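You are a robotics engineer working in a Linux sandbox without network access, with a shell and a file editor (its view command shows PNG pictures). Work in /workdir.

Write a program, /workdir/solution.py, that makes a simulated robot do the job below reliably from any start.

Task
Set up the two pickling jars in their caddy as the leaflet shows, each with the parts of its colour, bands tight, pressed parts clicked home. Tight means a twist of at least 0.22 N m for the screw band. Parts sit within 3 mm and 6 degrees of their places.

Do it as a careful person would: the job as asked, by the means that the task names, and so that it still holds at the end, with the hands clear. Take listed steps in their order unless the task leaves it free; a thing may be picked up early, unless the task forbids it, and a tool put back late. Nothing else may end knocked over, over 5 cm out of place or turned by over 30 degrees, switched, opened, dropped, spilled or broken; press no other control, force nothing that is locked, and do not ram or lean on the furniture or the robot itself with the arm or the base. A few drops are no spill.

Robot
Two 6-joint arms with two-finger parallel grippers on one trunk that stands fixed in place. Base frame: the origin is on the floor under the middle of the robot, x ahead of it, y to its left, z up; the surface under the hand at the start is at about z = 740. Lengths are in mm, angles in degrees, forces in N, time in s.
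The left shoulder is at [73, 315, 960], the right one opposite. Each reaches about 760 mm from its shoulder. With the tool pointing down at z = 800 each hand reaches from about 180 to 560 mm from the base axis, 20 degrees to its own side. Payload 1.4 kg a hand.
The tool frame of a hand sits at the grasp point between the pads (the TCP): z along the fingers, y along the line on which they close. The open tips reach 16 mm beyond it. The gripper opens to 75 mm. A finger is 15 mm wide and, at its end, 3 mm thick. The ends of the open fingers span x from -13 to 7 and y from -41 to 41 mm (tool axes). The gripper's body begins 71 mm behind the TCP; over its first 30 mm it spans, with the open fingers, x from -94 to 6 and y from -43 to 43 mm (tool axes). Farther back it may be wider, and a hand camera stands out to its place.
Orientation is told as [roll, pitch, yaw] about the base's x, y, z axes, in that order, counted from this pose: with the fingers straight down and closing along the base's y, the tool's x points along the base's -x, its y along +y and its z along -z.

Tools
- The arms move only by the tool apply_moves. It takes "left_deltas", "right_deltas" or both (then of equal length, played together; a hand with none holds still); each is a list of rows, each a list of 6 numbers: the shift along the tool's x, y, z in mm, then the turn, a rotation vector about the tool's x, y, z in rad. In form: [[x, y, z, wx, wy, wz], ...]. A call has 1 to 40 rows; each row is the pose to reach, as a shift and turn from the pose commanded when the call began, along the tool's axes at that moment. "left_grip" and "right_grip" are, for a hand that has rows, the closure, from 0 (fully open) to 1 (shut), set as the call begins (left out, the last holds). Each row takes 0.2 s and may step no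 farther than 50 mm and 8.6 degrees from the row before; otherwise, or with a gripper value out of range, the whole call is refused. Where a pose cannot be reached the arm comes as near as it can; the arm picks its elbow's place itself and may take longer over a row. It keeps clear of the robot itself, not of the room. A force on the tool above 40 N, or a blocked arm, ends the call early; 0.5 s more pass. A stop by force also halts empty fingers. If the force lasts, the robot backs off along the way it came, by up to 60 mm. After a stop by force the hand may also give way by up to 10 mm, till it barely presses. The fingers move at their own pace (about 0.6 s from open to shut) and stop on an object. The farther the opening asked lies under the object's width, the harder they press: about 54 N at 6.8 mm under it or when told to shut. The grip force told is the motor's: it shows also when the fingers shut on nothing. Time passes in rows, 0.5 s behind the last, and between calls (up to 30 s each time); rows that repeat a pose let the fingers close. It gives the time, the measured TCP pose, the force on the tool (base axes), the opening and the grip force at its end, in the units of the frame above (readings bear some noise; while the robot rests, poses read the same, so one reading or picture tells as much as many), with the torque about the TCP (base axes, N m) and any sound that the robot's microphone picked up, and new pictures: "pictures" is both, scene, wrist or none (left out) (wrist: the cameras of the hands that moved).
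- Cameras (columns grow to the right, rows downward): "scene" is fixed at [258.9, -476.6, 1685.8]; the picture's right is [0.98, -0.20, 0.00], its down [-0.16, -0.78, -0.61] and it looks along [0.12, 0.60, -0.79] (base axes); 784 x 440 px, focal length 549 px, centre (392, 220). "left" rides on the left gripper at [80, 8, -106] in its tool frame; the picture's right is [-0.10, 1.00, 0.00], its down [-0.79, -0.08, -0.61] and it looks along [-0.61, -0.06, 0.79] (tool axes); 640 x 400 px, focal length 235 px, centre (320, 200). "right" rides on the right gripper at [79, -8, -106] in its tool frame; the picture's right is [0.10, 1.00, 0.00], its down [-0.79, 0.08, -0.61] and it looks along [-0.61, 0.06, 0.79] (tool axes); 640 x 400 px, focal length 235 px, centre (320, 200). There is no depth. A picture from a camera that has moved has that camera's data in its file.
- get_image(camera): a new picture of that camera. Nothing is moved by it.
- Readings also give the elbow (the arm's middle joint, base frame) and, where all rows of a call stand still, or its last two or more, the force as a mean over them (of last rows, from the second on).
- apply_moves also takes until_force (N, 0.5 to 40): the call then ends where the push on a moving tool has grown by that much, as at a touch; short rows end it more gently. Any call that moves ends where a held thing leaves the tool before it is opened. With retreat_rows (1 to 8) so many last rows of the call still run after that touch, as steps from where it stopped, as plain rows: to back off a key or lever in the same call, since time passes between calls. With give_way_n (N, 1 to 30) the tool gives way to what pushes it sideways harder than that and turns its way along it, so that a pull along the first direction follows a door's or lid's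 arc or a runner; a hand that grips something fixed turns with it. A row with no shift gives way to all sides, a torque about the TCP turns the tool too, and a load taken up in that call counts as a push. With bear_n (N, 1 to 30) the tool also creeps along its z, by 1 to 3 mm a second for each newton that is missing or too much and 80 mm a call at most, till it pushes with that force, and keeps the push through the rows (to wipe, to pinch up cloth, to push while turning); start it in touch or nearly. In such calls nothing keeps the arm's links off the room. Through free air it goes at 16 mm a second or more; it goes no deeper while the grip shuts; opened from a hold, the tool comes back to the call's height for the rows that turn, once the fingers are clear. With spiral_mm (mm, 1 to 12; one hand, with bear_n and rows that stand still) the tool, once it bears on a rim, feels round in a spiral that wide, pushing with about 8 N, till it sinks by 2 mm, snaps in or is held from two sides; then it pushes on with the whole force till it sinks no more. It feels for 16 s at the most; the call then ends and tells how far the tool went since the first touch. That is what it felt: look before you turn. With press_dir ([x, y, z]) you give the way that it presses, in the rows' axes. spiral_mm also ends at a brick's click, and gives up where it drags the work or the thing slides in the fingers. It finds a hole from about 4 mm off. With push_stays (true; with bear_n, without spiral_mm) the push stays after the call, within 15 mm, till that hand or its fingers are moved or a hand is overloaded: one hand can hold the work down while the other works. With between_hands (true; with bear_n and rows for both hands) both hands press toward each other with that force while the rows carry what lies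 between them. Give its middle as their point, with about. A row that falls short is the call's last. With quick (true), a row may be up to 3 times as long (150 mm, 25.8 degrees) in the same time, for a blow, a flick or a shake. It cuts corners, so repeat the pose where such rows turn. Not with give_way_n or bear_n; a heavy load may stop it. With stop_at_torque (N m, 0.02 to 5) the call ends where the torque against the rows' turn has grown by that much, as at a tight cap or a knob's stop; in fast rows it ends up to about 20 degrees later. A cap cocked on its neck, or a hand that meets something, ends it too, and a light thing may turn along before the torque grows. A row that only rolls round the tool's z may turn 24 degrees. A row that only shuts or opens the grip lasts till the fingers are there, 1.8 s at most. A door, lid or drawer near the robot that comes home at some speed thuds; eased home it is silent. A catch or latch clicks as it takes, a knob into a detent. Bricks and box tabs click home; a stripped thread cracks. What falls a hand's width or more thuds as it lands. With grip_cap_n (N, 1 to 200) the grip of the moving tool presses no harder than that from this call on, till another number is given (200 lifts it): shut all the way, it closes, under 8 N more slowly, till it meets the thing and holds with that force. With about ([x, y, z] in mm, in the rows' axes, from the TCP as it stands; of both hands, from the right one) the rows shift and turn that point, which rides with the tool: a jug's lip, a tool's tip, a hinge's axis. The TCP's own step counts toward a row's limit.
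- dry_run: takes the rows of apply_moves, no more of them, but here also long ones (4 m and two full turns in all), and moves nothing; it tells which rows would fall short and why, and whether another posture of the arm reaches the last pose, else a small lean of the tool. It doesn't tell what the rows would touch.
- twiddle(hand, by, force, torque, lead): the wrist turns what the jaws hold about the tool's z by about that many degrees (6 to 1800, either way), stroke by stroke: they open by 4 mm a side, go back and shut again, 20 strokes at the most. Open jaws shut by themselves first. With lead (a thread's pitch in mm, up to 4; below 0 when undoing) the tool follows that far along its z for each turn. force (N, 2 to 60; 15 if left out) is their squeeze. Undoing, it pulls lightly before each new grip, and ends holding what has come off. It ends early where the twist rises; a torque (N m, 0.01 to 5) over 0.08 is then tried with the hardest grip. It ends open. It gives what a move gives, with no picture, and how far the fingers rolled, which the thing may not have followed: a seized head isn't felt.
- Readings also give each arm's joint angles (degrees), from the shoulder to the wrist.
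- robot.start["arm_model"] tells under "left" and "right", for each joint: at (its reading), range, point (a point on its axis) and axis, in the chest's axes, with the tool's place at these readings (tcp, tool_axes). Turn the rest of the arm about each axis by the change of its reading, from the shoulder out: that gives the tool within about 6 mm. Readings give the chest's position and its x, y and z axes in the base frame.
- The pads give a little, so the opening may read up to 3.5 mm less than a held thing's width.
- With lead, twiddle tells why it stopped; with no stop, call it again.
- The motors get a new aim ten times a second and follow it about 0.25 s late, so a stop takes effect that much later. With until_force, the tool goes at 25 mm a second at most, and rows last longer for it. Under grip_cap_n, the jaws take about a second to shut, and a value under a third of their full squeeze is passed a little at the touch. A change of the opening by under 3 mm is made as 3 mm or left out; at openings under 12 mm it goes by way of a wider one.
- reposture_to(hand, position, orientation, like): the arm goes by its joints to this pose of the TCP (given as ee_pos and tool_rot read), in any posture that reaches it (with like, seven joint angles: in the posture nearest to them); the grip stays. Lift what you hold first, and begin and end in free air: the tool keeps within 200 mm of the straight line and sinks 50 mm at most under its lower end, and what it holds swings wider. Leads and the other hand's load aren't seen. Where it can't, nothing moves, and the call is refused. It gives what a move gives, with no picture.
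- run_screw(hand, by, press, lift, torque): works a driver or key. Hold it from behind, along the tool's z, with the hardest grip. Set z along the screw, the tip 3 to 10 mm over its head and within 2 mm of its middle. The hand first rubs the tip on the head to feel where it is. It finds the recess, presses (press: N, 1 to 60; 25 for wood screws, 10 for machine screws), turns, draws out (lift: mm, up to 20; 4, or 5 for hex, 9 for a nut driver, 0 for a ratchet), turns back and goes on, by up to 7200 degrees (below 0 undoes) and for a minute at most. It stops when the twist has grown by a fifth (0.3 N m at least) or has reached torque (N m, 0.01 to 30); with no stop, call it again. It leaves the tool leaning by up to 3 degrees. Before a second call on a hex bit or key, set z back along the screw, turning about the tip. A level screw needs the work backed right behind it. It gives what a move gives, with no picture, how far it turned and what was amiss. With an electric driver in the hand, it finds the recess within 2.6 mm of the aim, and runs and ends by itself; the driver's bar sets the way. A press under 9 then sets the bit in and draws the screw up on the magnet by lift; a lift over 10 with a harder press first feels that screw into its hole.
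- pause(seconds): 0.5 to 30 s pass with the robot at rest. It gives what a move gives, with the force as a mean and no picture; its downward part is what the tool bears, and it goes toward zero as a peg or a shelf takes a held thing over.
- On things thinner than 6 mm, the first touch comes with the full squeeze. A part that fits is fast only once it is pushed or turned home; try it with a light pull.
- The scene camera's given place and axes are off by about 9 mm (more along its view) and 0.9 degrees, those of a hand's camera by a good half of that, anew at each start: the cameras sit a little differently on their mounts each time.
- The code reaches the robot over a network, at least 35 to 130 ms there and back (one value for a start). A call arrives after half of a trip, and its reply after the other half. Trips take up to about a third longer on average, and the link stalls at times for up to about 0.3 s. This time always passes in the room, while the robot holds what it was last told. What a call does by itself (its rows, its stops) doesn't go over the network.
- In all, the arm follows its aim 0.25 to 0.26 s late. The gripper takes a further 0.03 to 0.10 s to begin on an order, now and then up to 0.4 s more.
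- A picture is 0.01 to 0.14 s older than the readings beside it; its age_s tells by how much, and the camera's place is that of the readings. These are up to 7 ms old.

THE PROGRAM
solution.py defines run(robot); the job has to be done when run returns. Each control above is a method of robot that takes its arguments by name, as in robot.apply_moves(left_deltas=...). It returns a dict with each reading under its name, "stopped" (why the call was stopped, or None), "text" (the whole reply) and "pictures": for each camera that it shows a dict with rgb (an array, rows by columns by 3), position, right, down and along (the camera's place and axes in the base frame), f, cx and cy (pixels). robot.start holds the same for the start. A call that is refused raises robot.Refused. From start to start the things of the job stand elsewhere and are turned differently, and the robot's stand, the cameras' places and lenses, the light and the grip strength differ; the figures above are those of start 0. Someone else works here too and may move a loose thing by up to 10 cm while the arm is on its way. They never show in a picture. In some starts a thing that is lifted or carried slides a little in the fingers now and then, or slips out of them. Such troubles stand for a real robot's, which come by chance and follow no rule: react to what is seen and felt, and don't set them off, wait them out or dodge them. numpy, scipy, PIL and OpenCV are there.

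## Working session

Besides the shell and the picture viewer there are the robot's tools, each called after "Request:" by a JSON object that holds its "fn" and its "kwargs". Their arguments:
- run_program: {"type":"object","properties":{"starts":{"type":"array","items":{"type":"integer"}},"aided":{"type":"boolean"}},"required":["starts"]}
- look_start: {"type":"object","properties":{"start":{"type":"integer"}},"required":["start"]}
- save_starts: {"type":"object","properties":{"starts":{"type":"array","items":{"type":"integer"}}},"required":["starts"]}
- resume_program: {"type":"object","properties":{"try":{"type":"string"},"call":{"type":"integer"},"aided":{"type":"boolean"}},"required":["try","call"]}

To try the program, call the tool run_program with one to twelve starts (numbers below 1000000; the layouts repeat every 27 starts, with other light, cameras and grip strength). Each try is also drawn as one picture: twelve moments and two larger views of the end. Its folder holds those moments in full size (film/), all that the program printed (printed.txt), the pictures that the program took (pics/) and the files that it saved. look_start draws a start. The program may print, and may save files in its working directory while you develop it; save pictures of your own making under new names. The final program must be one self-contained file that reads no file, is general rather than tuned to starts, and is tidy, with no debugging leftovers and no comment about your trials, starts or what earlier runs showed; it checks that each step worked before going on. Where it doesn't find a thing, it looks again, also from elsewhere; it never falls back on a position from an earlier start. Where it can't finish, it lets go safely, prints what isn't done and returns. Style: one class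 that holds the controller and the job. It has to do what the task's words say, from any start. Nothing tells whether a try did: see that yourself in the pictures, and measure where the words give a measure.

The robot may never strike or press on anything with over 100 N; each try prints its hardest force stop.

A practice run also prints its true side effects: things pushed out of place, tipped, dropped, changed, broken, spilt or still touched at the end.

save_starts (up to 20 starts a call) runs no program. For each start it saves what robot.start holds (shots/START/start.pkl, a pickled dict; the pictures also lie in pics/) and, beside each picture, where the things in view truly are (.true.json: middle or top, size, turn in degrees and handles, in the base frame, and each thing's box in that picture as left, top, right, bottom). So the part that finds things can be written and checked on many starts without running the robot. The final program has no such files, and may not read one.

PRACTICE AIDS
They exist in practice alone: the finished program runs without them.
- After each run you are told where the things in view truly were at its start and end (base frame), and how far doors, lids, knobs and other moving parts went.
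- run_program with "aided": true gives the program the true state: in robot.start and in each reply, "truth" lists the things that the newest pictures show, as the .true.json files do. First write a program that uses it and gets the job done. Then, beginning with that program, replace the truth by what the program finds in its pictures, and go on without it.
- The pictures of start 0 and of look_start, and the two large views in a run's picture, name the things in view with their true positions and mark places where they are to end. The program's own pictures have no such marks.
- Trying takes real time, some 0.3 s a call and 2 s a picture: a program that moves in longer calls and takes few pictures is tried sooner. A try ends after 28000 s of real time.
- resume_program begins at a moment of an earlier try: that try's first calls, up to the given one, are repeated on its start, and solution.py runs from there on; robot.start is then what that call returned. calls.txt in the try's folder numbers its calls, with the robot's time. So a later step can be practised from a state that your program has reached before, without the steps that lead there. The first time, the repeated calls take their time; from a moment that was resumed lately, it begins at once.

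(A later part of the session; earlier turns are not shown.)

```bash
cd /workdir; cat src/a_head.py src/d_hand.py
```

```text
"""Sets up the two pickling jars in their caddy, step by step as the leaflet shows.

One Kalman filter holds the pose of every thing together with the errors of both arms and their
cameras; each hand picture updates it by fitting the outlines of the things' shapes to the edges.
Grasps, places to hand things over and paths are searched anew from that model before each move.
The arms are soft, so a push is commanded as the joint offsets that yield the wanted force.
Lengths are in mm, angles in rad unless they are given to np.radians, forces in N.
"""
from contextlib import contextmanager, suppress
from functools import cache
from itertools import accumulate, islice, product
from types import SimpleNamespace

import cv2
import numpy as np
from scipy.spatial.transform import Rotation

cv2.setNumThreads(1)

TABLE = 740.0
# The robot's plate and the shoulders on it, as boxes of lower and upper corner.
TRUNK = np.array([[[-200, -420, 790], [135, 420, 875]], [[-200, -380, 0], [100, 380, 1000]]])
UP = np.array([0.0, 0.0, 1.0])
DOWN = np.diag([-1.0, 1.0, -1.0])


class Record(SimpleNamespace):
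    """Named values; a record equals only itself."""

    __eq__, __ne__, __hash__ = object.__eq__, object.__ne__, object.__hash__


# ---------------------------------------------------------------- poses

def frame(p=(0, 0, 0), R=np.eye(3)):
    p, R = np.asarray(p, float), np.asarray(R, float)
    T = np.zeros(np.broadcast_shapes(p.shape[:-1], R.shape[:-2]) + (4, 4))
    T[..., :3, :3], T[..., :3, 3], T[..., 3, 3] = R, p, 1
    return T


def spin(axis, angle):
    c, s = np.cos(angle), np.sin(angle)
    i, j = (axis + 1) % 3, (axis + 2) % 3
    R = np.zeros(np.shape(angle) + (3, 3))
    R[..., axis, axis], R[..., i, i], R[..., j, j], R[..., i, j], R[..., j, i] = 1, c, c, -s, s
    return R


def inverse(T):
    R = np.swapaxes(T[..., :3, :3], -1, -2)
    return frame(-(R @ T[..., :3, 3:])[..., 0], R)


def apply(T, points):
    return points @ np.swapaxes(T[..., :3, :3], -1, -2) + T[..., None, :3, 3]


def step_to_pose(step):
    return frame(step[..., :3], Rotation.from_rotvec(step[..., 3:]).as_matrix())


def pose_to_step(T):
    return np.concatenate([T[..., :3, 3], Rotation.from_matrix(T[..., :3, :3]).as_rotvec()], -1)


def adjoint(T):
    R = T[:3, :3]
    return np.block([[R, np.cross(T[:3, 3], R.T).T], [np.zeros((3, 3)), R]])


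def heading(v):
    return np.arctan2(v[..., 1], v[..., 0])


def wrapped(angle):
    return (angle + np.pi) % (2 * np.pi) - np.pi


def length(v):
    return np.linalg.norm(v, axis=-1)


def ramp(x, low, high):
    return np.clip((x - low) / (high - low), 0, 1)


def doubt(shift, turn):
    """Covariance of a pose from its spreads in mm and degrees."""
    return np.diag(np.r_[np.broadcast_to(shift, 3), np.radians(np.broadcast_to(turn, 3))] ** 2)


# ---------------------------------------------------------------- arms

JOINTS = [0, 1, 3, 4, 5, 6]
AXES = [2, 1, 1, 1, 0, 2]
REST = np.radians([0, 0, 90, 90, 90, 0])
STRETCHED = np.radians(-57)
STIFFNESS = np.array([80.0, 80.0, 80.0, 10.0, 10.0, 10.0])
FRICTION = np.radians([0.19, 0.5, 0.35, 0.3, 0.36, 0.34])
# Spread of the joints' reading errors: offset, drift, play under load, flex per N m, backlash.
JOINT_DOUBT = np.radians([[1.5, 1.5, 1.5, 4.0, 2.0, 2.0],
                          [0.07, 0.04, 0.05, 0.12, 0.12, 0.1],
                          [0.0, 0.0, 0.0, 0.4, 0.25, 0.0],
                          [0.03, 0.05, 0.15, 0.6, 0.4, 0.0],
                          [0.15, 0.03, 0.03, 0.05, 0.08, 0.1]])


def arm_geometry(model, chest):
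    """Joint centres, signs and limits, with the angles counted from the posture REST."""
    points = np.array(model["point"])[JOINTS] + chest
    axes = np.array(model["axis"])[JOINTS]
    tcp = np.array(model["tcp"]) + chest
    back = REST - np.radians(model["at"])[JOINTS]
    for i in range(6):
        R = Rotation.from_rotvec(axes[i] * back[i]).as_matrix()
        points[i + 1:] = (points[i + 1:] - points[i]) @ R.T + points[i]
        axes[i + 1:] = axes[i + 1:] @ R.T
        tcp = R @ (tcp - points[i]) + points[i]
    points = points.round()
    points[4] = points[5] = points[5, 0], points[5, 1], points[4, 2]
    sign = np.sign(axes[range(6), AXES])
    limits = np.sort(sign[:, None] * (np.radians(model["range"])[JOINTS] - REST[:, None]), axis=1)
    limits[2:4, 0] = np.radians([-71, -165])
    return Record(points=points, tcp=tcp, sign=sign, limits=limits)


def links(geometry, q):
    """Poses of the six joints and of the tool."""
    T, poses = np.eye(4), []
    for i, offset in enumerate(np.diff(geometry.points, axis=0, prepend=0)):
        T = T @ frame(offset, spin(AXES[i], q[..., i]))
        poses.append(T)
    return np.stack(poses + [T @ frame(geometry.tcp - geometry.points[5], DOWN)], axis=-3)


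def tool_at(geometry, q):
    return links(geometry, q)[..., 6, :, :]


def joints_for(geometry, T):
    """Inverse kinematics; a pose out of reach yields the arm stretched toward it."""
    R = T[..., :3, :3] @ DOWN
    wrist = T[..., :3, 3] - R @ (geometry.tcp - geometry.points[5]) - geometry.points[0]
    swing = heading(wrist)
    M = spin(2, -swing) @ R
    slope = np.arctan2(M[..., 0, 2], M[..., 2, 2])
    stub, upper, fore, drop = np.diff(geometry.points[:5], axis=0) @ [1, 0, 1j]
    reach = length(wrist[..., :2]) + 1j * wrist[..., 2] - stub - drop * np.exp(-1j * slope)
    cosine = (abs(reach) ** 2 - abs(upper) ** 2 - abs(fore) ** 2) / (2 * abs(upper * fore))
    elbow = np.maximum(np.arccos(np.clip(cosine, -1, 1)) + np.angle(fore / upper), geometry.limits[2, 0])
    shoulder = np.angle((upper + fore * np.exp(-1j * elbow)) / reach)
    return np.stack([swing, shoulder, elbow, wrapped(slope - shoulder - elbow),
                     -np.arcsin(np.clip(M[..., 1, 2], -1, 1)), np.arctan2(M[..., 1, 0], M[..., 1, 1])], -1)


def joint_axes(poses):
    return np.stack([poses[..., i, :3, axis] for i, axis in enumerate(AXES)], axis=-2)


def torques(poses, point, force):
    """Joint torques (N m) of a force that acts at a point of the last link."""
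    lever = (point[..., None, :] - poses[..., :6, :3, 3]) / 1000
    return (np.cross(lever, np.asarray(force)[..., None, :]) * joint_axes(poses)).sum(-1)


def gravity_torques(poses):
    P = poses[..., :3, 3]
    hand = (poses[..., 6, :, :] @ [-44, 0, -100, 1])[..., :3]
    centres = [(P[..., i, :] + P[..., i + 1, :]) / 2 for i in (1, 2, 3)] + [P[..., 5, :], hand]
    return sum(torques(poses, centre, -9.81 * mass * UP) * (np.arange(6) <= i + 1)
               for i, (centre, mass) in enumerate(zip(centres, (1.4, 1.0, 0.45, 0.4, 0.7))))


def error_terms(geometry, q, load, slack):
    """What each row of JOINT_DOUBT is multiplied by, at a posture and a load on the tool."""
    poses = links(geometry, q)
    torque = gravity_torques(poses) + torques(poses, poses[..., 6, :3, 3], load)
    return np.stack(np.broadcast_arrays(1.0, 1.0, np.tanh(torque / 0.1), torque, slack), axis=-2)


# ---------------------------------------------------------------- the hand

PAD = np.array([-1.0, 0.0, 9.0])
TIP = np.array([-1.0, 0.0, 16.0])
HOOK = np.array([-5.0, 0.0, 13.0])
OPEN = 75.0
# Balls that fill the hand, as x, y, z and radius; a finger's y is counted from the face of its pad.
FINGER_BALLS = np.array([
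    [4, 1.5, 14, 2], [3, 2.5, 7, 3], [2, 3.5, -2, 4], [1, 4.5, -12, 5], [-2, 8, -27, 8], [-6, 11, -44, 12],
    [-7, 13, -62, 14], [-6, 1.5, 13, 2], [-10, 2, 6, 2.5], [-17, 2.5, -2, 3], [-25, 3, -11, 3.5], [-33, 4, -20, 4],
    [-44, 5, -32, 5], [-58, 5, -45, 6], [-75, 5, -55, 7], [-88, 4, -62, 6], [-25, 8, -40, 9], [-35, 10, -60, 12],
    [-58, 8, -62, 9]])
BODY_BALLS = np.array([[x, y, -86, 18] for x in (-10, -44, -78) for y in (-29, 0, 29)] + [
    [-44, 0, -122, 38], [-44, 0, -166, 42], [87, 0, -115, 25], [55, 0, -135, 18], [20, 0, -140, 18]])
ARM_RADII = np.array([45, 40, 40])


def hand_balls(opening):
    finger = FINGER_BALLS + [0, opening / 2, 0, 0]
    return np.vstack([finger, finger * [1, -1, 1, 1], BODY_BALLS])


def arm_balls(poses):
    """Centres of balls round the wrist and the forearm."""
    elbow, wrist = poses[..., 2, :3, 3], poses[..., 3, :3, 3]
    return np.stack([wrist, 0.7 * wrist + 0.3 * elbow, 0.4 * wrist + 0.6 * elbow], axis=-2)


def hand_pose(point, yaw, pitch):
    """The tool's pose with the pads at a point; below zero, pitch swings the fingers ahead."""
    return frame(point, spin(2, yaw) @ spin(1, pitch) @ DOWN) @ frame(-PAD)


def lean(tool):
    """A tool's pitch in degrees."""
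    return np.degrees(np.arctan2(tool[..., 2, 0], -tool[..., 2, 2]))


def rolled(tools, angles):
    """Tools turned about their pads so that one finger sinks and the other rises."""
    pads = apply(tools, PAD[None])[..., 0, :]
    turns = np.cross(tools[..., :3, 1], UP) * angles[..., None]
    return frame(pads, Rotation.from_rotvec(turns.reshape(-1, 3)).as_matrix().reshape(turns.shape + (3,))) @ frame(-pads) @ tools


def raised(T, height):
    return frame(np.multiply.outer(height, UP)) @ T


def joint_margin(geometry, q):
    return np.minimum(q - geometry.limits[:, 0], geometry.limits[:, 1] - q).min(-1)


def trunk_gap(geometry, q, balls):
    """How far the hand stays from the zone that the robot keeps clear round its trunk."""
    P = apply(tool_at(geometry, q), balls[:, :3])
    return (np.minimum(*(length(P - np.clip(P, *box)) for box in TRUNK)) - balls[:, 3]).min(-1) - 28


def paced(geometry, postures, speed):
    """Rows of postures along a path, with a soft start and end, at a speed in mm a row."""
    postures = np.array(postures)
    turns = np.degrees(abs(np.diff(postures, axis=0)))
    shifts = length(np.diff(tool_at(geometry, postures)[:, :3, 3], axis=0))
    way = np.r_[0, np.cumsum(np.max([turns.max(1) / 3, turns.sum(1) / 7, shifts / speed], axis=0) + 1e-6)]
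    count = int(way[-1] + min(way[-1], 2) + 1)
    steps = np.minimum(np.minimum(np.arange(1, count + 1), np.arange(count, 0, -1)), 3)
    return np.column_stack([np.interp(np.cumsum(steps) * way[-1] / steps.sum(), way, q) for q in postures.T])


def subdivided(geometry, start, commands):
    """The commands within the joints' limits, with rows put in where a step would be too long."""
    commands = np.clip(np.vstack([start, commands]), *geometry.limits.T)
    tools = tool_at(geometry, commands)
    steps = pose_to_step(inverse(tools[:-1]) @ tools[1:])
    counts = 1 + np.maximum(length(steps[:, :3]) / 47, length(steps[:, 3:]) / 0.14).astype(int)
    return np.vstack([np.linspace(a, b, count + 1)[1:] for a, b, count in zip(commands, commands[1:], counts)])
```

```bash
cd /workdir; cat src/f_move.py
```

```text
    # ------------------------------------------------------------ moving

    def take(self, reply):
        """Takes in the readings of a reply."""
        for arm in self.arms:
            q = self.joints_read(arm, reply)
            if abs(q - arm.q).max() > 0.002 or arm is self.active:
                self.assume(arm, q, np.clip(arm.slack + (q - arm.q) / np.radians(0.2), -1, 1))
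            arm.present, arm.opening = (arm.q, arm.slack), reply[arm.side + "_gripper_width"]
            arm.force = np.array(reply.get(arm.side + "_mean force", reply[arm.side + "_ft_force"]))
            arm.moment = np.array(reply[arm.side + "_moment"])
        self.listen(reply.get("heard", ""))

    def listen(self, heard):
        """Counts the push fits that hold on the jar next to the hand; one that pops open is taken for the uppermost."""
        tool = self.pose(self.active)[:3, 3]
        jar = min(self.things[:2], key=lambda jar: length(self.middle(jar) - tool))
        fits = [thing for thing in self.things if thing.kind in CLICKING and thing.jar == jar.jar and thing.parent]
        count = sum(thing.fast for thing in fits) + heard.count("snap") - heard.count("pop")
        for index, thing in enumerate(fits):
            thing.fast, thing.done = index < count, thing.done and index < count

    def return_to_present(self):
        """Puts the arms of the model back, after earlier pictures were recalled."""
        for arm in self.arms:
            self.assume(arm, *arm.present)

    def rejoin(self, arm):
        """Sets the command to the present posture, since a call that ends early leaves it unknown."""
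        q, tool = arm.q, tool_at(arm.geometry, arm.q)
        with suppress(self.robot.Refused):
            self.take(self.robot.reposture_to(
                hand=arm.side, position=tool[:3, 3].tolist(),
                orientation=Rotation.from_matrix(tool[:3, :3] @ DOWN).as_euler("xyz", degrees=True).tolist(),
                like=np.insert(np.degrees(REST + arm.geometry.sign * q), 2, 0).tolist()))
            arm.command, arm.astray = q, False

    def send(self, arm, commands, opening=None, **options):
        """Plays rows of joint commands, in as many calls as they need; gives the last reply."""
        if arm.astray:
            self.rejoin(arm)
        self.active, commands = arm, subdivided(arm.geometry, arm.command, commands)
        if opening is not None:
            options[arm.side + "_grip"], arm.shut = 1 - opening / OPEN, opening == 0
        for first in range(0, len(commands), 40):
            part = commands[first:first + 40]
            rows = pose_to_step(inverse(tool_at(arm.geometry, arm.command)) @ tool_at(arm.geometry, part))
            reply = self.robot.apply_moves(**{arm.side + "_deltas": rows.tolist()}, **options)
            self.take(reply)
            arm.command = part[-1]
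            if reply["stopped"] or "out of reach" in reply["text"]:
                arm.command, arm.astray = arm.q, True
                if reply["stopped"] and "stop_at_torque" in options:
                    break
                raise Mishap(reply["stopped"] or "the arm can't get there")
        return reply

    def true_links(self, arm, q):
        errors = (error_terms(arm.geometry, q, arm.load, arm.slack) * arm.errors).sum(-2)
        return self.pose(arm.base) @ frame(-arm.geometry.points[0]) @ links(arm.geometry, q + errors)

    def joints_to(self, arm, T):
        """The joint readings at which the tool truly stands at T."""
        q = true = joints_for(arm.geometry, frame(arm.geometry.points[0]) @ inverse(self.pose(arm.base)) @ T)
        for _ in range(2):
            q = true - (error_terms(arm.geometry, q, arm.load, arm.slack) * arm.errors).sum(-2)
        return q

    def yielding(self, arm, force, point=None, twist=0.0):
        """How far the command has to lead the joints for the tool to exert a force and a twist about the vertical."""
        poses = self.true_links(arm, arm.q)
        point = poses[6, :3, 3] if point is None else point
        return (torques(poses, point, force) + np.multiply.outer(twist, joint_axes(poses)[:, 2])) / STIFFNESS

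    def follow(self, arm, postures, speed):
        """Moves through free air along postures, with the command ahead by what friction and load hold back."""
        path = np.vstack([arm.q, paced(arm.geometry, [arm.q, *postures], speed)])
        lead, commands = arm.command - arm.q, []
        for step, q in zip(np.diff(path, axis=0), path[1:]):
            steady = FRICTION * np.sign(step) - self.yielding(arm, arm.load)
            lead = lead + (steady - lead) * np.minimum(abs(step) / (2 * FRICTION), 1)
            commands.append(q + lead)
        return self.send(arm, commands)

    def shortfall(self, arm, q, T):
        """By how many mm a posture, kept within the joints' limits, misses a pose."""
        tool = self.true_links(arm, np.clip(q, *arm.geometry.limits.T))[..., 6, :, :]
        return length(apply(tool, FINGER) - apply(T, FINGER)).max(-1)

    def glide(self, arm, goal, speed=12, beyond=0.0):
        """Moves the tool along a straight line, and the joints by so much beyond its end."""
        start = self.pose(arm)
        step, shares = pose_to_step(inverse(start) @ goal), np.linspace(0, 1, 7)[1:, None]
        tools = start @ step_to_pose(shares * step)
        postures = self.joints_to(arm, tools)
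        if self.shortfall(arm, postures, tools).max() > 6:
            raise Mishap("a pose is out of reach")
        return self.follow(arm, postures + shares * beyond, speed)

    def settle(self, arm, goal, sideways, upward, tries=4):
        """Repeats a short move until the held thing's foot, or else the pads, are within these tolerances.

        A joint that sticks is aimed farther each time.
        """
        point, error, beyond = np.r_[arm.held.local[:3, 3] if arm.held else PAD, 1], np.zeros(6), np.zeros(6)
        for _ in range(tries):
            tool = self.pose(arm)
            miss, turn = (tool - goal) @ point, pose_to_step(inverse(tool) @ goal)[3:]
            if length(miss[:2]) < sideways and abs(miss[2]) < upward and length(turn) < 0.025:
                return
            last, error = error, self.joints_to(arm, goal) - arm.q
            beyond = (beyond + 0.6 * error * ramp(abs(error), 0, 2 * FRICTION)) * (error * last > 0.6 * last ** 2)
            self.glide(arm, goal, beyond=np.clip(beyond, -3 * FRICTION, 3 * FRICTION))
        arm.astray = abs(arm.command - arm.q).max() > 0.1

    def grip(self, arm, opening, force=200):
        """Sets the fingers and waits for them."""
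        self.send(arm, [arm.command], opening, grip_cap_n=force)
        for _ in range(4):
            before = arm.opening
            self.send(arm, [arm.command] * 2)
            if abs(arm.opening - before) < 0.5:
                break

    def snap(self, arm):
        return self.new_view(arm, self.robot.get_image(camera=arm.side)["pictures"][arm.side])

    def look(self, arm):
        """Takes a picture with a hand's camera and brings the model up to date."""
        view = self.snap(arm)
        if arm.opening > OPEN - 1:
            self.observe(view, arm.fingers, least=0.48)
        self.observe_all(view)
        if sum(thing.size * (1 if thing.seen else -1) for thing in self.things if thing.seen is not None) < 0:
            self.distrust(arm, 8)
            self.observe_all(view)
        for thing in self.things:
            if thing.kind == "jar" and thing.done and thing.known and thing.size > 42:
                self.refit_stack(view, thing)
        self.follow_changes(view)
        return view

    def clearance(self, arm, q, balls, ignored=(), touched=(), alone=False, credit=0):
        """The least gap between the arm and its surroundings, for each posture.

        The fingers alone may come near the things in touched, where None stands for the table.
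        The credit is added to the gap at the trunk, which the robot keeps by itself.
        """
        poses = self.true_links(arm, q)
        P = np.concatenate([apply(poses[..., 6, :, :], balls[:, :3]), arm_balls(poses)], axis=-2)
        radii = np.r_[balls[:, 3], ARM_RADII]
        fingers = 100 * (np.arange(len(radii)) < 2 * len(FINGER_BALLS))
        things = [thing for thing in self.things if thing not in ignored and thing is not arm.held]
        gaps = [P[..., 2] - TABLE + fingers * (None in touched),
                self.room(P, [thing for thing in things if thing not in touched]),
                self.room(P, [thing for thing in things if thing in touched]) + fingers]
        gaps += [edge[2] + (100 if abs(edge[1]) > 0.7 else 0) - P[..., :2] @ edge[:2]
                 for edge in self.table_edges if edge[0] > -0.7]
        if self.leaflet is not None:
            x, y, z = np.moveaxis(apply(inverse(self.leaflet), P), -1, 0)
            gaps.append(np.max([0.48 * z - 0.88 * x, abs(y) - LEAFLET[0, 1], z - LEAFLET[2, 2], -x], axis=0) - 8)
        other = self.true_links(self.other(arm), self.other(arm).q)
        centres = np.vstack([apply(other[6], np.array([[-15, 0, -30], [-44, 0, -100], [60, 0, -115]])), arm_balls(other)])
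        gaps += [length(P - centre) - radius for centre, radius in zip(centres, (70, 75, 60, 60, 50, 50)) if not alone]
        return np.minimum((np.min(gaps, axis=0) - radii).min(-1), trunk_gap(arm.geometry, q, balls) + credit)

    def other(self, arm):
        return self.arms[arm is self.arms[0]]

    def balls(self, arm):
        """Balls that fill the hand and mark the corners of what it holds."""
        load = apply(arm.held.local, corners(arm.held.form)) if arm.held else np.zeros((0, 3))
        return np.vstack([hand_balls(arm.opening), np.pad(load, ((0, 0), (0, 1)))])

    def withdraw(self, arm):
        """Takes the hand straight up, or back where it can't rise, until it is clear of everything."""
        for _ in range(4):
            tool, balls = self.pose(arm), self.balls(arm)
            now, steps = self.clearance(arm, arm.q, balls), np.arange(6, 127, 6.0)
            ways = UP - np.multiply.outer([0, 0.5, 1.5, 9], tool[:3, 2])
            goals = frame((ways / length(ways)[:, None])[:, None] * steps[:, None]) @ tool
            q = self.joints_to(arm, goals)
            gaps = self.clearance(arm, q, balls)
            rank = np.arange(len(ways))[:, None]
            fine = ((gaps > now - 1.5) | (rank == 0)) & (self.shortfall(arm, q, goals) < 3)
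            worth = np.minimum(gaps, 15) - steps / 30 - rank - 25 * np.maximum(min(arm.q[2], STRETCHED) - q[..., 2], 0)
            worth = np.where(np.logical_and.accumulate(fine, axis=1), worth, -np.inf)
            if now > 10 or worth.max() < now + 1:
                break
            self.glide(arm, goals.reshape(-1, 4, 4)[worth.argmax()])

    def detours(self, arm, q):
        """Raised, drawn back and tipped postures near one end of a path, and what each costs."""
        tool = self.true_links(arm, q)[6]
        inward = (arm.geometry.points[0] - tool[:3, 3]) * [1, 1, 0]
        inward /= length(inward)
        swings = (0,) if arm.held and arm.held.kind == "jar" else (0, -0.25, 0.25)
        up, back, swing = np.array(list(product(range(0, 241, 30), (*range(0, 241, 40), -40, -80), swings))).T[..., None]
        turns = Rotation.from_rotvec(swing * np.cross(inward, UP)).as_matrix()
        postures = self.joints_to(arm, frame(tool[:3, 3] + up * UP + back * inward, turns @ tool[:3, :3]))
        fits = (joint_margin(arm.geometry, postures) > 0.05) & (postures[:, 2] > min(q[2], STRETCHED) - 0.02)
        postures[0], fits[0] = q, True
        return postures[fits], (up + 0.8 * abs(back) + 300 * abs(swing))[fits, 0]

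    def route(self, arm, goal):
        """The shortest clear path to a posture, by way of one detour at each end."""
        balls, ends = self.balls(arm), np.array([arm.q, goal])
        tips, gaps = self.true_links(arm, ends)[:, 6, :3, 3], self.clearance(arm, ends, balls, credit=14)
        (firsts, first_costs), (lasts, last_costs) = (self.detours(arm, q) for q in ends)
        costs = first_costs[:, None] + last_costs + 60 * length(firsts[:, None] - lasts)

        def clear(start, end, margin):
            q = np.linspace(start, end, int(abs(end - start).sum() / 0.04) + 3)
            away = length(self.true_links(arm, q)[:, None, 6, :3, 3] - tips)
            return (self.clearance(arm, q, balls, credit=14) > np.minimum((gaps - 2 + 0.2 * away).min(1), margin)).all()

        for margin in (22, 10):
            leaves = cache(lambda i: clear(ends[0], firsts[i], margin))
            arrives = cache(lambda j: clear(lasts[j], goal, margin))
            pairs = zip(*np.unravel_index(costs.argsort(axis=None), costs.shape))
            for i, j in islice(((i, j) for i, j in pairs if leaves(i) and arrives(j)), 1500):
                if clear(firsts[i], lasts[j], margin):
                    return [firsts[i], lasts[j], goal]
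        raise Mishap("no clear path")

    def travel(self, arm, goal):
        """Takes the tool to a pose along a clear path, once the other arm is out of the way."""
        if self.other(arm).out:
            self.park(self.other(arm))
        arm.out, arm.goal, self.active = True, self.joints_to(arm, goal), arm
        self.withdraw(arm)
        self.follow(arm, self.route(arm, arm.goal), 25 if arm.held else 40)

    def park(self, arm):
        pitch = np.radians(lean(self.pose(arm))) if arm.held and arm.held.kind == "jar" else 0.0
        goal = hand_pose((235, 400 * arm.outward, 985), 0.5 * arm.outward, pitch)
        self.withdraw(arm)
        self.follow(arm, self.route(arm, self.joints_to(arm, goal)), 40)
        arm.out = False
```

```bash
cd /workdir; cat src/g_plan.py
```

```text
    # ------------------------------------------------------------ planning

    @contextmanager
    def foreseen(self, thing):
        """Shows the model as it will be at a part's turn, with the earlier parts in their seats."""
        earlier = [(t, t.parent, t.local) for t in self.order[:self.order.index(thing)] if not t.done]
        for other, *_ in earlier:
            other.parent, other.local = self.seat_of(other)
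        try:
            yield
        finally:
            for other, parent, local in earlier:
                other.parent, other.local = parent, local

    def grasp_kinds(self, thing):
        """The tool's poses in a part's frame at which the pads hold it, and the leeway of their lean."""
        part = PARTS[thing.kind]
        sideways = thing.upset or part.tilts[0] > 0 and thing.parent is not self.seat_of(thing)[0]
        pitches = np.radians(np.arange(*(-180, 180) if thing.righting else (-130, 131) if sideways else (-60, 46), 5))
        yaws = np.radians(np.arange(0, 360, 15 if thing.form.turns else 360))
        kinds = hand_pose(pad_height(thing, pitches)[:, None] * UP, yaws[:, None], pitches)
        return kinds.reshape(-1, 4, 4), 45 if sideways else part.leeway

    def grasps(self, thing, pose, kinds, support, leeway, awkward=False):
        """For each arm and each kind of grasp of a part at a pose: its cost, and the tool's best pose for it.

        Awkward grasps are searched more finely, and may have one finger lower than the other.
        """
        part, on_end = PARTS[thing.kind], abs(pose[2, 2]) > 0.97
        yaws = np.radians(np.arange(0, 360, 360 if thing.form.turns else 180 if not on_end else 5 if awkward else 15))
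        most = awkward * (part.roll if on_end else 30)
        yaws, rolls = np.array(list(product(yaws, np.radians(np.arange(-most, most + 1, 10 if on_end else 5))))).T[:, :, None]
        tools = raised(rolled(pose @ standing(yaws) @ kinds, rolls), 7 * abs(rolls) * (not on_end))
        balls = hand_balls(min(thing.width + (10 if support else 16), OPEN))
        rise = part.depth - part.rest + 15 if support else 35
        middle = apply(pose, thing.form.middle[None])
        others = [t for t in self.things if t is not thing and t not in ancestors(support)]
        possible = (tools[..., 2, 2] < 0.1) & ((apply(tools, balls[:, :3])[..., 2] - balls[:, 3]).min(-1) > TABLE - 0.5)
        cost = np.full((2,) + possible.shape, np.inf)
        for arm, row in zip(self.arms, cost):
            fits = possible & (joint_margin(arm.geometry, joints_for(arm.geometry, tools)) > -0.05)
            q = self.joints_to(arm, raised(tools[fits], np.array([[0], [rise / 2], [rise]])))
            margin = np.degrees(joint_margin(arm.geometry, q).min(0))
            fits[fits], q, margin = margin > 8, q[:, margin > 8], margin[margin > 8]
            if fits.any():
                gap = self.clearance(arm, q, balls, [thing], [None] + ancestors(support), True, 8 * awkward).min(0)
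                rays = (apply(tools[fits], arm.camera.local[None, :3, 3]) - middle) * np.linspace(0.15, 0.7, 7)[:, None]
                row[fits] = np.where(gap > 3, 0, np.inf) + (
                    8 * ramp(gap, 20, 0) ** 2 + 6 * ramp(margin, 30, 6) ** 2 + ((lean(tools[fits]) - part.lean) / leeway) ** 2
                    + (q[0, :, 5] / 1.6) ** 2 + (q[0, :, 4] / 0.6) ** 2 + 3 * ramp(self.room(middle + rays, others).min(1), 6, 0)
                    + sum(3 * np.exp(-(length(q[2] - goal) / 0.4) ** 2) for goal in arm.shunned))
        cost += (rolls / 0.2) ** 2
        if support:
            cost += 12 * ramp(lean(tools), 15, 35) + 12 * (thing.kind == "bell") * ramp(lean(tools), -25, -55)
        if thing.kind == "band" and support:
            cost += sum(np.minimum(np.roll(cost, step, axis=1), 20) for step in (-2, -1, 1, 2)) / 8
        return Record(cost=cost.min(1).ravel(), tools=tools[cost.argmin(1), np.arange(len(kinds))].reshape(-1, 4, 4))

    def free_spots(self, thing):
        """Poses on the table, well apart, at which a part could be set down; a fallen one may be let go askew."""
        form, tilts = thing.form, PARTS[thing.kind].tilts
        cells = MAP[::2, ::2].reshape(-1, 3)
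        cells = cells[(self.on_table(cells) > 55) & (cells[:, 0] > 230) & (cells[:, 0] < 560) & (abs(cells[:, 1]) < 560)]
        room = self.room(cells + 8 * UP, [t for t in self.things if t is not thing], 120.0) - form.bound
        spots = []
        for cell, free in sorted(zip(cells, room), key=lambda pair: -min(pair[1], 45) + abs(pair[0][0] - 380) / 20):
            if free > 12 - form.height / 4 and all(length(cell - spot) > 70 for spot in spots):
                spots.append(cell)
        if thing.upset:
            spots = sorted(spots[:12], key=lambda spot: length(spot - self.middle(thing)))[:5]
            steady = np.degrees(np.arctan2(form.hull[0].r[0], 0.65 * form.height))
            tilts = [t for t in tilts if t < 180] + [share * steady for share in (0.3, 0.6, 0.85) if tilts[0] == 0]
            tilts += [100, 180] * int(tilt(self.pose(thing)) > 160)
        yaws = heading(self.pose(self.caddy)[:3, 0]) + np.radians(np.arange(0, 360, 30))
        return [frame(spot) @ stand for spot in spots for t in tilts[:None if thing.upset else 1]
                for stand in resting(thing.kind, t, yaws[:None if t % 180 or form.turns else 1])]

    def plan(self, thing, away=False):
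        """The next leg of a part's way: to its seat, or to a spot on the table, for a new grasp or to put it away."""
        part, pose, (support, seat) = PARTS[thing.kind], self.pose(thing), self.seat_of(thing)
        held = thing.parent in self.arms
        if not held:
            thing.righting = thing.upset and (tilt(pose) > 100 or 2 * thing.form.radius > part.width + 1)
            thing.width = 2 * thing.form.radius if thing.righting else part.width
        fresh, leeway = self.grasp_kinds(thing)

        def options(kinds, spots):
            return [self.grasps(thing, self.pose(support) @ seat, kinds, support, leeway)] + [
                self.grasps(thing, spot, kinds, None, leeway) for spot in spots]

        def onward(spots):
            with self.foreseen(thing):
                costs = np.array([end.cost for end in options(fresh, spots)])
            legs = np.array([(costs + row).min(1) for row in costs]) + RELAY
            best = legs[0, 1:] + (np.inf if thing.righting else 0)
            if thing.upset:
                askew = np.array([abs(tilt(spot) - part.tilts[0]) for spot in spots])
                righted = askew < min(part.tilts[1] - part.tilts[0], 90) - 1
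                best = np.where(righted, RELAY * (1 + askew / 30), np.minimum(best, 2 * HOPELESS + askew / 10))
            for _ in range(1 + thing.upset):
                best = np.minimum(best, (legs[1:, 1:] + best).min(1, initial=np.inf))
            return list(np.minimum(best, HOPELESS if away and not thing.upset else np.inf))

        if held:
            kinds = inverse(thing.local)[None]
            kinds = kinds if thing.form.turns else standing(np.pi / 2 - heading(kinds[0, :3, 1])) @ kinds
            start = Record(cost=np.array([0 if arm.held is thing else np.inf for arm in self.arms]), tools=[pose] * 2)
        else:
            kinds, start = fresh, self.grasps(thing, pose, fresh, thing.parent, leeway)
            if start.cost.min() > RELAY and thing.parent is None:
                start = self.grasps(thing, pose, fresh, None, leeway, awkward=True)
        ends, spots, rest = options(kinds, []), [], [np.inf if away or thing.righting else 0]
        reached = np.isfinite(start.cost).any()
        if reached and (start.cost + ends[0].cost).min() + rest[0] > RELAY + 2 and (away or not self.seated(thing)):
            spots = self.free_spots(thing)
            ends, rest = options(kinds, spots), rest + onward(spots)
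        total = np.array([start.cost + end.cost + more for end, more in zip(ends, rest)])
        index, way = np.unravel_index(total.argmin(), total.shape)
        return Record(arm=self.arms[2 * way // total.shape[1]], grasp=inverse(pose) @ start.tools[way], reached=reached,
                      spot=spots[index - 1] if index else None, tool=ends[index].tools[way], cost=total[index, way])

    def plan_drag(self, thing):
        """How the shut fingers, hooked over a part's far rim or into a band, can draw it to where it can be gripped."""
        pose, (kinds, leeway) = self.pose(thing), self.grasp_kinds(thing)
        body, others = apply(pose, corners(thing.form)), [t for t in self.things if t is not thing]
        foot = self.middle(thing) * [1, 1, 0]
        yaws, pitches, rolls = np.radians(list(product((-20, 0, 20), range(-65, -19, 5), range(-105, 106, 15)))).T
        best = Record(cost=np.inf)
        for arm, aside, far in product(self.arms, np.radians(range(-45, 46, 15)), (30, 45, 60)):
            way = heading(foot - arm.geometry.points[0]) + aside
            ahead = spin(2, way)[:, 0]
            rim = body[(body @ (ahead + 2 * UP)).argmax()]
            rim = foot + rim[2] * UP + ahead * (-thing.form.solids[-1].r[-1] if thing.kind == "band" else (rim - foot) @ ahead)
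            slopes = frame(rim, spin(2, way + yaws) @ spin(1, pitches) @ DOWN)
            tools, shift = slopes @ frame(HOOK, spin(2, rolls)) @ frame(-TIP), -far * ahead
            q = self.joints_to(arm, frame([30 * UP, 0 * UP, shift / 2, shift, shift + 30 * UP])[:, None] @ tools)
            margin = np.degrees(joint_margin(arm.geometry, q).min(0))
            fits = margin > 6
            if fits.any() and self.room(body + np.linspace(0.2, 1, 5)[:, None, None] * shift, others).min() > 6:
                gap = self.clearance(arm, q[:, fits], hand_balls(0), [thing], [None], alone=True).min(0)
                cost = (np.where(gap > 4, 8 * ramp(gap, 20, 0) ** 2, np.inf) + 6 * ramp(margin[fits], 30, 6) ** 2
                        + (6 * pitches ** 2 + 3 * np.cos(rolls) ** 2 + 12 * yaws ** 2)[fits] + far / 20 + 2 * aside ** 2
                        + min(self.grasps(thing, frame(shift) @ pose, kinds, None, leeway).cost.min(), HOPELESS))
                if cost.min() < best.cost:
                    best = Record(cost=cost.min(), arm=arm, shift=shift, touch=inverse(pose) @ tools[fits][cost.argmin()])
        return best

    def barred(self, thing):
        """Whether a part had better be fetched now, because it will be hard to get at when its turn comes."""
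        with self.foreseen(thing):
            later = self.plan(thing)
        return not later.reached or later.cost > 2 * RELAY + 2 and min(later.cost - 2, HOPELESS) > self.plan(thing, True).cost

    def inspect(self, point, eyes, appeal=None):
        """Looks at a point with a free hand, from a place that appeals and is apart from the earlier ones in eyes."""
        choices = []
        for arm in self.arms:
            yaws, pitches, ranges = np.array(list(product(range(-75, 76, 25), range(-45, 16, 15), (200, 240, 300, 400)))).T
            R = spin(2, heading(point - arm.geometry.points[0]) + np.radians(yaws)) @ spin(1, np.radians(pitches)) @ DOWN
            places = point - ranges[:, None] * (R @ [-0.3, 0, 0.95])
            tools = frame(places, R) @ frame(-arm.camera.local[:3, 3])
            q = self.joints_to(arm, tools)
            fits = (joint_margin(arm.geometry, q) > 0.15) & (self.clearance(arm, q, hand_balls(OPEN), alone=True) > 35)
            blind = self.room(point + (places - point)[:, None] * np.linspace(0.25, 0.7, 7)[:, None], self.things).min(1) < 3
            choices += [(min([200, *(length(eye - other) for other in eyes)]) / 150 - far / 400 + 0.2 * (arm is self.active)
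                         + (appeal(eye) if appeal else 2 * (eye - point)[2] / far) - hid, arm, tool, eye)
                        for tool, eye, far, hid in zip(tools[fits], places[fits], ranges[fits], blind[fits]) if not arm.held]
        if not choices:
            return self.look(self.active)
        _, arm, tool, eye = max(choices, key=lambda choice: choice[0])
        eyes.append(eye)
        self.travel(arm, tool)
        return self.look(arm)
```

```bash
cd /workdir; cat src/h_work.py
```

```text
    # ------------------------------------------------------------ taking

    def hold(self, arm, thing):
        """Makes a thing ride with the tool in the model, with its axis midway between the pads."""
        local, rates = self.relative(arm, thing)
        rows = rates @ self.covariance
        self.covariance[thing.slot], self.covariance[:, thing.slot] = rows, rows.T
        to_thing, skew = adjoint(inverse(local) @ frame(PAD)), abs(np.degrees(local[1, 2]))
        self.covariance[thing.slot, thing.slot] = rows @ rates.T + to_thing @ doubt((0.4, 2, 0.4), (2 + skew, 1, 1)) @ to_thing.T
        thing.parent, thing.local, thing.snags, thing.clearest, arm.held = arm, local, 0, 0, thing
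        thing.loose = to_thing @ doubt((3, 0, 3), (skew / 2, 5, 0)) @ to_thing.T
        sideways = local[1, :3]
        points = np.array([[0, 0, apply(inverse(local), PAD[None])[0, 2] + z] for z in (-18, 18)])
        rates = np.c_[[sideways] * 2, np.cross(points, sideways)] / 0.25
        self.correct(arm, thing, Record(A=local, H=rates.T @ rates, b=-rates.T @ apply(local, points)[:, 1] / 0.25))

    def sight(self, arm, thing):
        """Takes a picture that must not belie a thing's place."""
        if not self.confirm(self.look(arm), thing):
            raise Mishap("it isn't seen where it was")

    def close_on(self, arm, thing, grasp):
        """Brings the pads to their place on a part, and shuts them."""
        self.settle(arm, self.pose(thing) @ grasp, 1.0, 0.9, 6)
        self.grip(arm, 0, PARTS[thing.kind].squeeze)
        if not -8 < arm.opening - thing.width < 3:
            thing.misses += 1
            self.suspect_fall(thing)
            raise Mishap("the fingers missed it")
        self.hold(arm, thing)

    def pick(self, arm, thing, grasp):
        """Comes down on a part from above and grips it."""
        planned, opening = self.pose(thing) @ grasp, min(thing.width + (10 if thing.parent else 16), OPEN)
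        self.send(arm, [arm.command] * 2, opening)
        self.travel(arm, raised(planned, 35))
        self.sight(arm, thing)
        tool = self.pose(thing) @ grasp
        q = self.joints_to(arm, raised(tool, np.array([0, 15, 30])))
        gap = self.clearance(arm, q, hand_balls(opening), [thing], [None] + ancestors(thing.parent), credit=8).min()
        if gap < 1 or length(pose_to_step(inverse(planned) @ tool) / [15, 15, 15, 0.3, 0.3, 0.3]) > 1:
            raise Mishap("things stand otherwise than planned")
        self.settle(arm, raised(tool, 30), 3, 10)
        self.glide(arm, raised(tool, 5))
        self.sight(arm, thing)
        self.close_on(arm, thing, grasp)
        arm.taken_at = self.pose(arm)

    def drag(self, thing):
        """Draws a part that no grasp reaches nearer, with the shut fingertips bearing on it."""
        leg = self.plan_drag(thing)
        if np.isinf(leg.cost):
            self.mark(thing, False)
            thing.local = frame()
            raise DeadEnd("what looks like it is out of reach")
        arm, planned = leg.arm, self.pose(thing) @ leg.touch
        self.grip(arm, 0)
        self.travel(arm, raised(planned, 35))
        self.sight(arm, thing)
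        if length((self.pose(thing) @ leg.touch - planned)[:3, 3]) > 15:
            raise Mishap("things stand otherwise than planned")
        self.settle(arm, raised(self.pose(thing) @ leg.touch, 14), 2, 3)
        self.sight(arm, thing)
        self.settle(arm, self.pose(thing) @ leg.touch, 2.5, 2.5, 2)
        arm.load = (0.5 if thing.kind == "band" else 1.5) * UP
        self.send(arm, np.linspace(arm.command, arm.q - self.yielding(arm, arm.load), 4)[1:])
        self.glide(arm, frame(leg.shift) @ self.pose(arm), 6)
        arm.load = np.zeros(3)
        self.relax(arm)
        self.put_on_table(thing, frame(0.9 * leg.shift) @ self.pose(thing), 6, 5)
        self.glide(arm, raised(self.pose(arm), 35))
        self.grip(arm, 30)
        self.sight(arm, thing)

    def lift(self, arm, rise):
        arm.load = -PARTS[arm.held.kind].weight * UP
        self.glide(arm, raised(self.pose(arm), rise))
        self.sight(arm, arm.held)

    # ------------------------------------------------------------ placing

    def seat_of(self, thing):
        """The thing that a part belongs on, and its pose there."""
        part = PARTS[thing.kind]
        support = next(t for t in self.things if t.kind == part.on and (t is self.caddy or t.jar == thing.jar))
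        return support, frame((POCKETS[thing.jar] if thing.kind == "jar" else 0, 0, part.height))

    def offset(self, thing):
        """A part's pose, counted from its seat."""
        support, seat = self.seat_of(thing)
        return inverse(self.pose(support) @ seat) @ self.pose(thing)

    def seated(self, thing):
        """Whether a part is in its seat, though perhaps not yet pressed or screwed home."""
        T, part = self.offset(thing), PARTS[thing.kind]
        aside = length(apply(T, thing.form.middle[None])[0, :2])
        if thing.kind in FASTENED or thing.kind == "bell" and thing.parent not in self.arms:
            return thing.fast or thing.threaded or aside < 6.5 and -5 < T[2, 3] < part.stays and tilt(T) < 11
        return (aside < (2.8 if part.push else 2.3) and -4 < T[2, 3] < (part.stays if thing.parent in self.arms else 2.8)
                and tilt(T) < 5.5 and not (thing.form.turns and T[0, 0] < np.cos(0.1)))

    def aim(self, arm, seat, planned):
        """The tool's pose that brings the held thing to a seat; a round thing is turned as planned."""
        local = arm.held.local
        if not arm.held.form.turns:
            R = (inverse(seat) @ planned @ local)[:3, :3]
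            seat = seat @ standing(np.arctan2(R[1, 0] - R[0, 1], R[0, 0] + R[1, 1]))
        return seat @ inverse(local)

    def pushing(self, arm, force, twist=0.0):
        """The command that presses the held thing down where it is."""
        return arm.q + self.yielding(arm, -force * UP, self.middle(arm.held), twist)

    def relax(self, arm):
        """Takes the command back to where the arm is, so that it presses on nothing."""
        self.send(arm, np.linspace(arm.command, arm.q, 4)[1:])

    def jostle(self, thing):
        """Takes into the model that work on a part may have shifted its jar in the pocket, and the caddy."""
        for other in ancestors(self.seat_of(thing)[0]):
            shift, turn = {"jar": (0.4, 0.8), "caddy": (0.3, 0.1)}.get(other.kind, (0, 0))
            self.covariance[other.slot, other.slot] += doubt((shift, shift, 0), (0, 0, turn))

    def bear(self, arm, force):
        """Lets the held thing sink under a light push."""
        lead = self.pushing(arm, force) - arm.q
        goal = arm.q + lead * min(MOST_LEAD / length(lead), 1)
        self.send(arm, [*np.linspace(arm.command, goal, 4)[1:], goal, goal])
        self.relax(arm)

    def let_go(self, arm, spare):
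        thing, arm.held, arm.load = arm.held, None, np.zeros(3)
        self.grip(arm, min(thing.width + spare, OPEN))

    def set_down(self, arm, spot, planned):
        """Sets the held part on a free spot of the table."""
        thing = arm.held
        self.travel(arm, raised(self.aim(arm, spot, planned), 25))
        self.confirm(self.look(arm), thing)
        self.settle(arm, raised(self.aim(arm, spot, planned), 6), 3, 3)
        self.settle(arm, raised(self.aim(arm, spot, planned), -0.5), 3, 1.5, 2)
        self.bear(arm, 1)
        self.put_on_table(thing, frame((self.pose(thing) - spot)[:3, 3] * [1, 1, 0]) @ spot, 2, 5)
        thing.upset = abs(tilt(spot) - PARTS[thing.kind].tilts[0]) > 1
        self.let_go(arm, 16)
        self.withdraw(arm)
        if thing.upset:
            self.lose(thing)
        else:
            self.sight(arm, thing)

    def put_back(self, arm):
        """Lets go of a part that can be taken nowhere else, at the place where it was gripped."""
        thing = arm.held
        lowest = apply(arm.taken_at @ thing.local, corners(thing.form))[:, 2].min()
        tool = raised(arm.taken_at, max(TABLE - lowest, 0) + 2)
        self.travel(arm, raised(tool, 35))
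        self.glide(arm, tool)
        self.lose(thing)
        self.let_go(arm, 16)
        self.withdraw(arm)

    def insert(self, arm, planned):
        """Lines the held part up over the mouth of its seat and lowers it in."""
        thing, part = arm.held, PARTS[arm.held.kind]
        support, seat = self.seat_of(thing)

        def over(height, aside=np.zeros(2)):
            return self.aim(arm, self.pose(support) @ seat @ frame([*aside, height]), planned)

        def line_up(height, aside=np.zeros(2)):
            for _ in range(4):
                self.settle(arm, over(height, aside), 0.7, 1.5)
                self.sight(arm, thing)
                if length(self.offset(thing)[:2, 3] - aside) < 0.9:
                    break

        def sink(height, aside):
            self.glide(arm, over(height, aside), 5)
            for force in (3,) if thing.kind in LOOSE else (3, 6):
                if self.offset(thing)[2, 3] > height + 3:
                    self.bear(arm, force)
                    self.jostle(thing)
            return self.offset(thing)[2, 3] < height + 3

        before = self.pose(support)[:3, 3]
        self.travel(arm, over(part.depth + 18))
        view = self.look(arm)
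        if not self.confirm(view, self.caddy) or length(self.pose(support)[:3, 3] - before) > 15:
            raise Mishap("its seat isn't where it was")
        if not self.confirm(view, thing):
            raise Mishap("it isn't seen between the fingers")
        for attempt in range(5):
            aside = 1.3 * (attempt > 1) * spin(2, 2.1 * attempt)[:2, 0]
            self.settle(arm, over(part.depth + 9), 2, 4)
            line_up(part.depth + 3.5, aside)
            rest, balls = part.rest, hand_balls(arm.opening)
            if thing.kind == "bell":
                P = apply(inverse(thing.local), balls[:, :3])
                rest = part.depth + 4.5 - (P[:, 2] - balls[:, 3])[length(P[:, :2]) - balls[:, 3] < 25].min(initial=30)
            steps = np.linspace(max(part.depth - 8, rest), rest, 1 + int(part.depth - rest) // 10)
            if all(sink(height, aside) for height in steps):
                if part.push:
                    self.bear(arm, part.push)
                elif thing.kind in LOOSE:
                    eye = (inverse(self.pose(support)) @ self.pose(arm.camera))[:2, 3]
                    line_up(rest, -0.8 * (thing.kind == "bell") * eye / length(eye))
                return
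        raise Mishap("it doesn't go in")

    def leave(self, arm):
        """Lets go of a part in its seat, and looks how it sits."""
        thing = arm.held
        (support, seat), T = self.seat_of(thing), self.offset(thing)
        height = np.clip(T[2, 3], 0, PARTS["band"].rest) if thing.kind == "band" and not thing.fast else 0
        self.attach(thing, support, seat @ frame([*np.clip(T[:2, 3], -1, 1), height], spin(2, heading(T[:3, 0]))),
                    doubt((1, 1, 1.5), (1.5, 1.5, 2 * bool(thing.form.turns))), doubt((3, 3, 5), (5, 5, 0)))
        thing.upset = False
        self.jostle(thing)
        self.let_go(arm, 10)
        self.withdraw(arm)
        self.confirm(self.look(arm), thing)
        thing.misses = int(not thing.seen)

    def pin(self, thing):
        """Takes into the model that a part which is home has only a little play."""
        support, seat = self.seat_of(thing)
        play = 2.0 if thing.kind in LOOSE else 0.7 if thing.kind == "jar" else 0.4
        H = np.linalg.inv(doubt((play, play, 0.3), (0.4, 0.4, 1.5 if thing.form.turns else 1e3)))
        home = seat if thing.form.turns else seat @ standing(heading(self.offset(thing)[:3, 0]))
        self.correct(support, thing, Record(A=home, H=H, b=np.zeros(6)))
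        thing.loose, thing.done = doubt((1, 1, 0), (0, 0, 2)) * (thing.kind == "jar"), True

    # ------------------------------------------------------------ fastening

    def press(self, arm, thing):
        """Presses on a part, harder each time, until it clicks; a hard push wobbles, in case it binds."""
        for force in (12, 17, 22, 26, 30):
            ways = spin(2, np.linspace(0, 2 * np.pi, 10 * (force > 22)))[:, :, 0]
            wobble = self.yielding(arm, self.chance.uniform(2, 4) * ways - force * UP, self.middle(thing))
            rise, fall = np.linspace(0.2, 1, 5), [1, 1, 0.7, min(8 / force, 0.5)]
            lead = self.yielding(arm, -force * UP, self.middle(thing))
            self.send(arm, arm.q + np.vstack([np.outer(rise, lead), wobble, np.outer(fall, lead)]))
            for _ in range(2):
                self.relax(arm)
            if thing.fast:
                break

    def poke(self, arm, thing, grasp):
        """Presses a part home with the fingertips on its top, where no grip can cock it or lever it out again."""
        tip = min(FINGER[3:5] * [1, 0, 1], key=lambda corner: grasp[2, :3] @ corner)
        touch = frame(thing.form.height * UP, grasp[:3, :3]) @ frame(-tip)
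        self.send(arm, [arm.command] * 2, 13)
        self.travel(arm, raised(self.pose(thing) @ touch, 25))
        self.sight(arm, thing)
        self.settle(arm, raised(self.pose(thing) @ touch, 5), 1.0, 2)
        self.sight(arm, thing)
        self.settle(arm, raised(self.pose(thing) @ touch, 1), 1.0, 1.5)
        self.press(arm, thing)
        self.jostle(thing)
        self.withdraw(arm)

    def swing(self, arm, band, tool, sense):
        """The postures of a tool's turn about a band's axis, as far as the way is clear and the elbow stays bent."""
        support, seat = self.seat_of(band)
        axis = self.pose(support) @ seat
        q = self.joints_to(arm, axis @ standing(sense * np.radians(np.arange(2.5, 101, 2.5))) @ inverse(axis) @ tool)
        gap = self.clearance(arm, q, hand_balls(OPEN), [band], ancestors(support))
        spare = np.min([joint_margin(arm.geometry, q) - 0.08, q[:, 2] - arm.geometry.limits[2, 0] - 0.35,
                        (gap - 6) / 200, 0.8 - abs(q[:, 4]), 1.8 - abs(q[:, 5])], axis=0)
        return q[np.logical_and.accumulate((spare > 0) | (np.diff(spare, append=-9) > 0.001) & (gap > 2))]

    def grip_anew(self, arm, band):
        """Lets go of the band and takes it farther back, leaning the fingers so that the next stroke is long."""
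        def grasp(pitch):
            tool = inverse(self.pose(band)) @ self.pose(arm)
            return hand_pose(pad_height(band, pitch) * UP, heading(tool[:3, 1]) - np.pi / 2, pitch)

        support, seat = self.seat_of(band)
        pitches = np.radians(np.clip(lean(inverse(band.local)) + np.array([0, -6, 6, -12]), -56, 20))
        height = np.clip(self.offset(band)[2, 3], 0, PARTS["band"].rest)
        self.attach(band, support, seat @ frame(height * UP), doubt((0.4, 0.4, 1.5), (1, 1, 0)), doubt((2, 2, 3), 2))
        self.jostle(band)
        self.let_go(arm, OPEN)
        backs, onwards = ([self.swing(arm, band, self.pose(band) @ grasp(pitch), sense) for pitch in pitches] for sense in (1, -1))
        strokes = np.array([min(len(back) + len(onward), 32) for back, onward in zip(backs, onwards)])
        best = (strokes - 1.5 * np.arange(len(pitches))).argmax()
        if strokes[best] < 8:
            raise Mishap("there is no room to turn it")
        self.follow(arm, [arm.q, *backs[best][::-4][::-1]], 20)
        self.sight(arm, band)
        self.close_on(arm, band, grasp(pitches[best]))

    def tight(self, arm):
        """Twists the held band with a bounded torque, and tells whether it stands up to that."""
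        self.grip(arm, 0)
        for turn in range(10):
            goal = self.pushing(arm, 3, -(TIGHT + 0.23) / max(self.pose(arm)[2, 2] ** 2, 0.7))
            self.send(arm, [(arm.command + goal) / 2, goal, goal, goal])
            twist = arm.moment[2]
            if twist > TIGHT or turn > 2 and twist < 0.15:
                break
        self.relax(arm)
        return twist > TIGHT

    def tighten(self, arm):
        """Screws the held band down, stroke by stroke."""
        band = arm.held
        band.threaded = True
        for _ in range(20):
            q = self.swing(arm, band, self.pose(arm), -1)
            if len(q) > 2:
                lead = self.pushing(arm, 3) - arm.q + FRICTION * np.clip(np.diff(q, axis=0, prepend=[arm.q]) / 0.004, -1, 1)
                self.send(arm, np.linspace(arm.command, arm.q + lead[0], 3)[1:])
                if self.send(arm, q + lead, stop_at_torque=0.15)["stopped"] or arm.moment[2] > 0.15:
                    band.fast = self.tight(arm)
                    if band.fast:
                        return
                    continue
                self.relax(arm)
            self.grip_anew(arm, band)
        raise Mishap("it doesn't get tight")
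```

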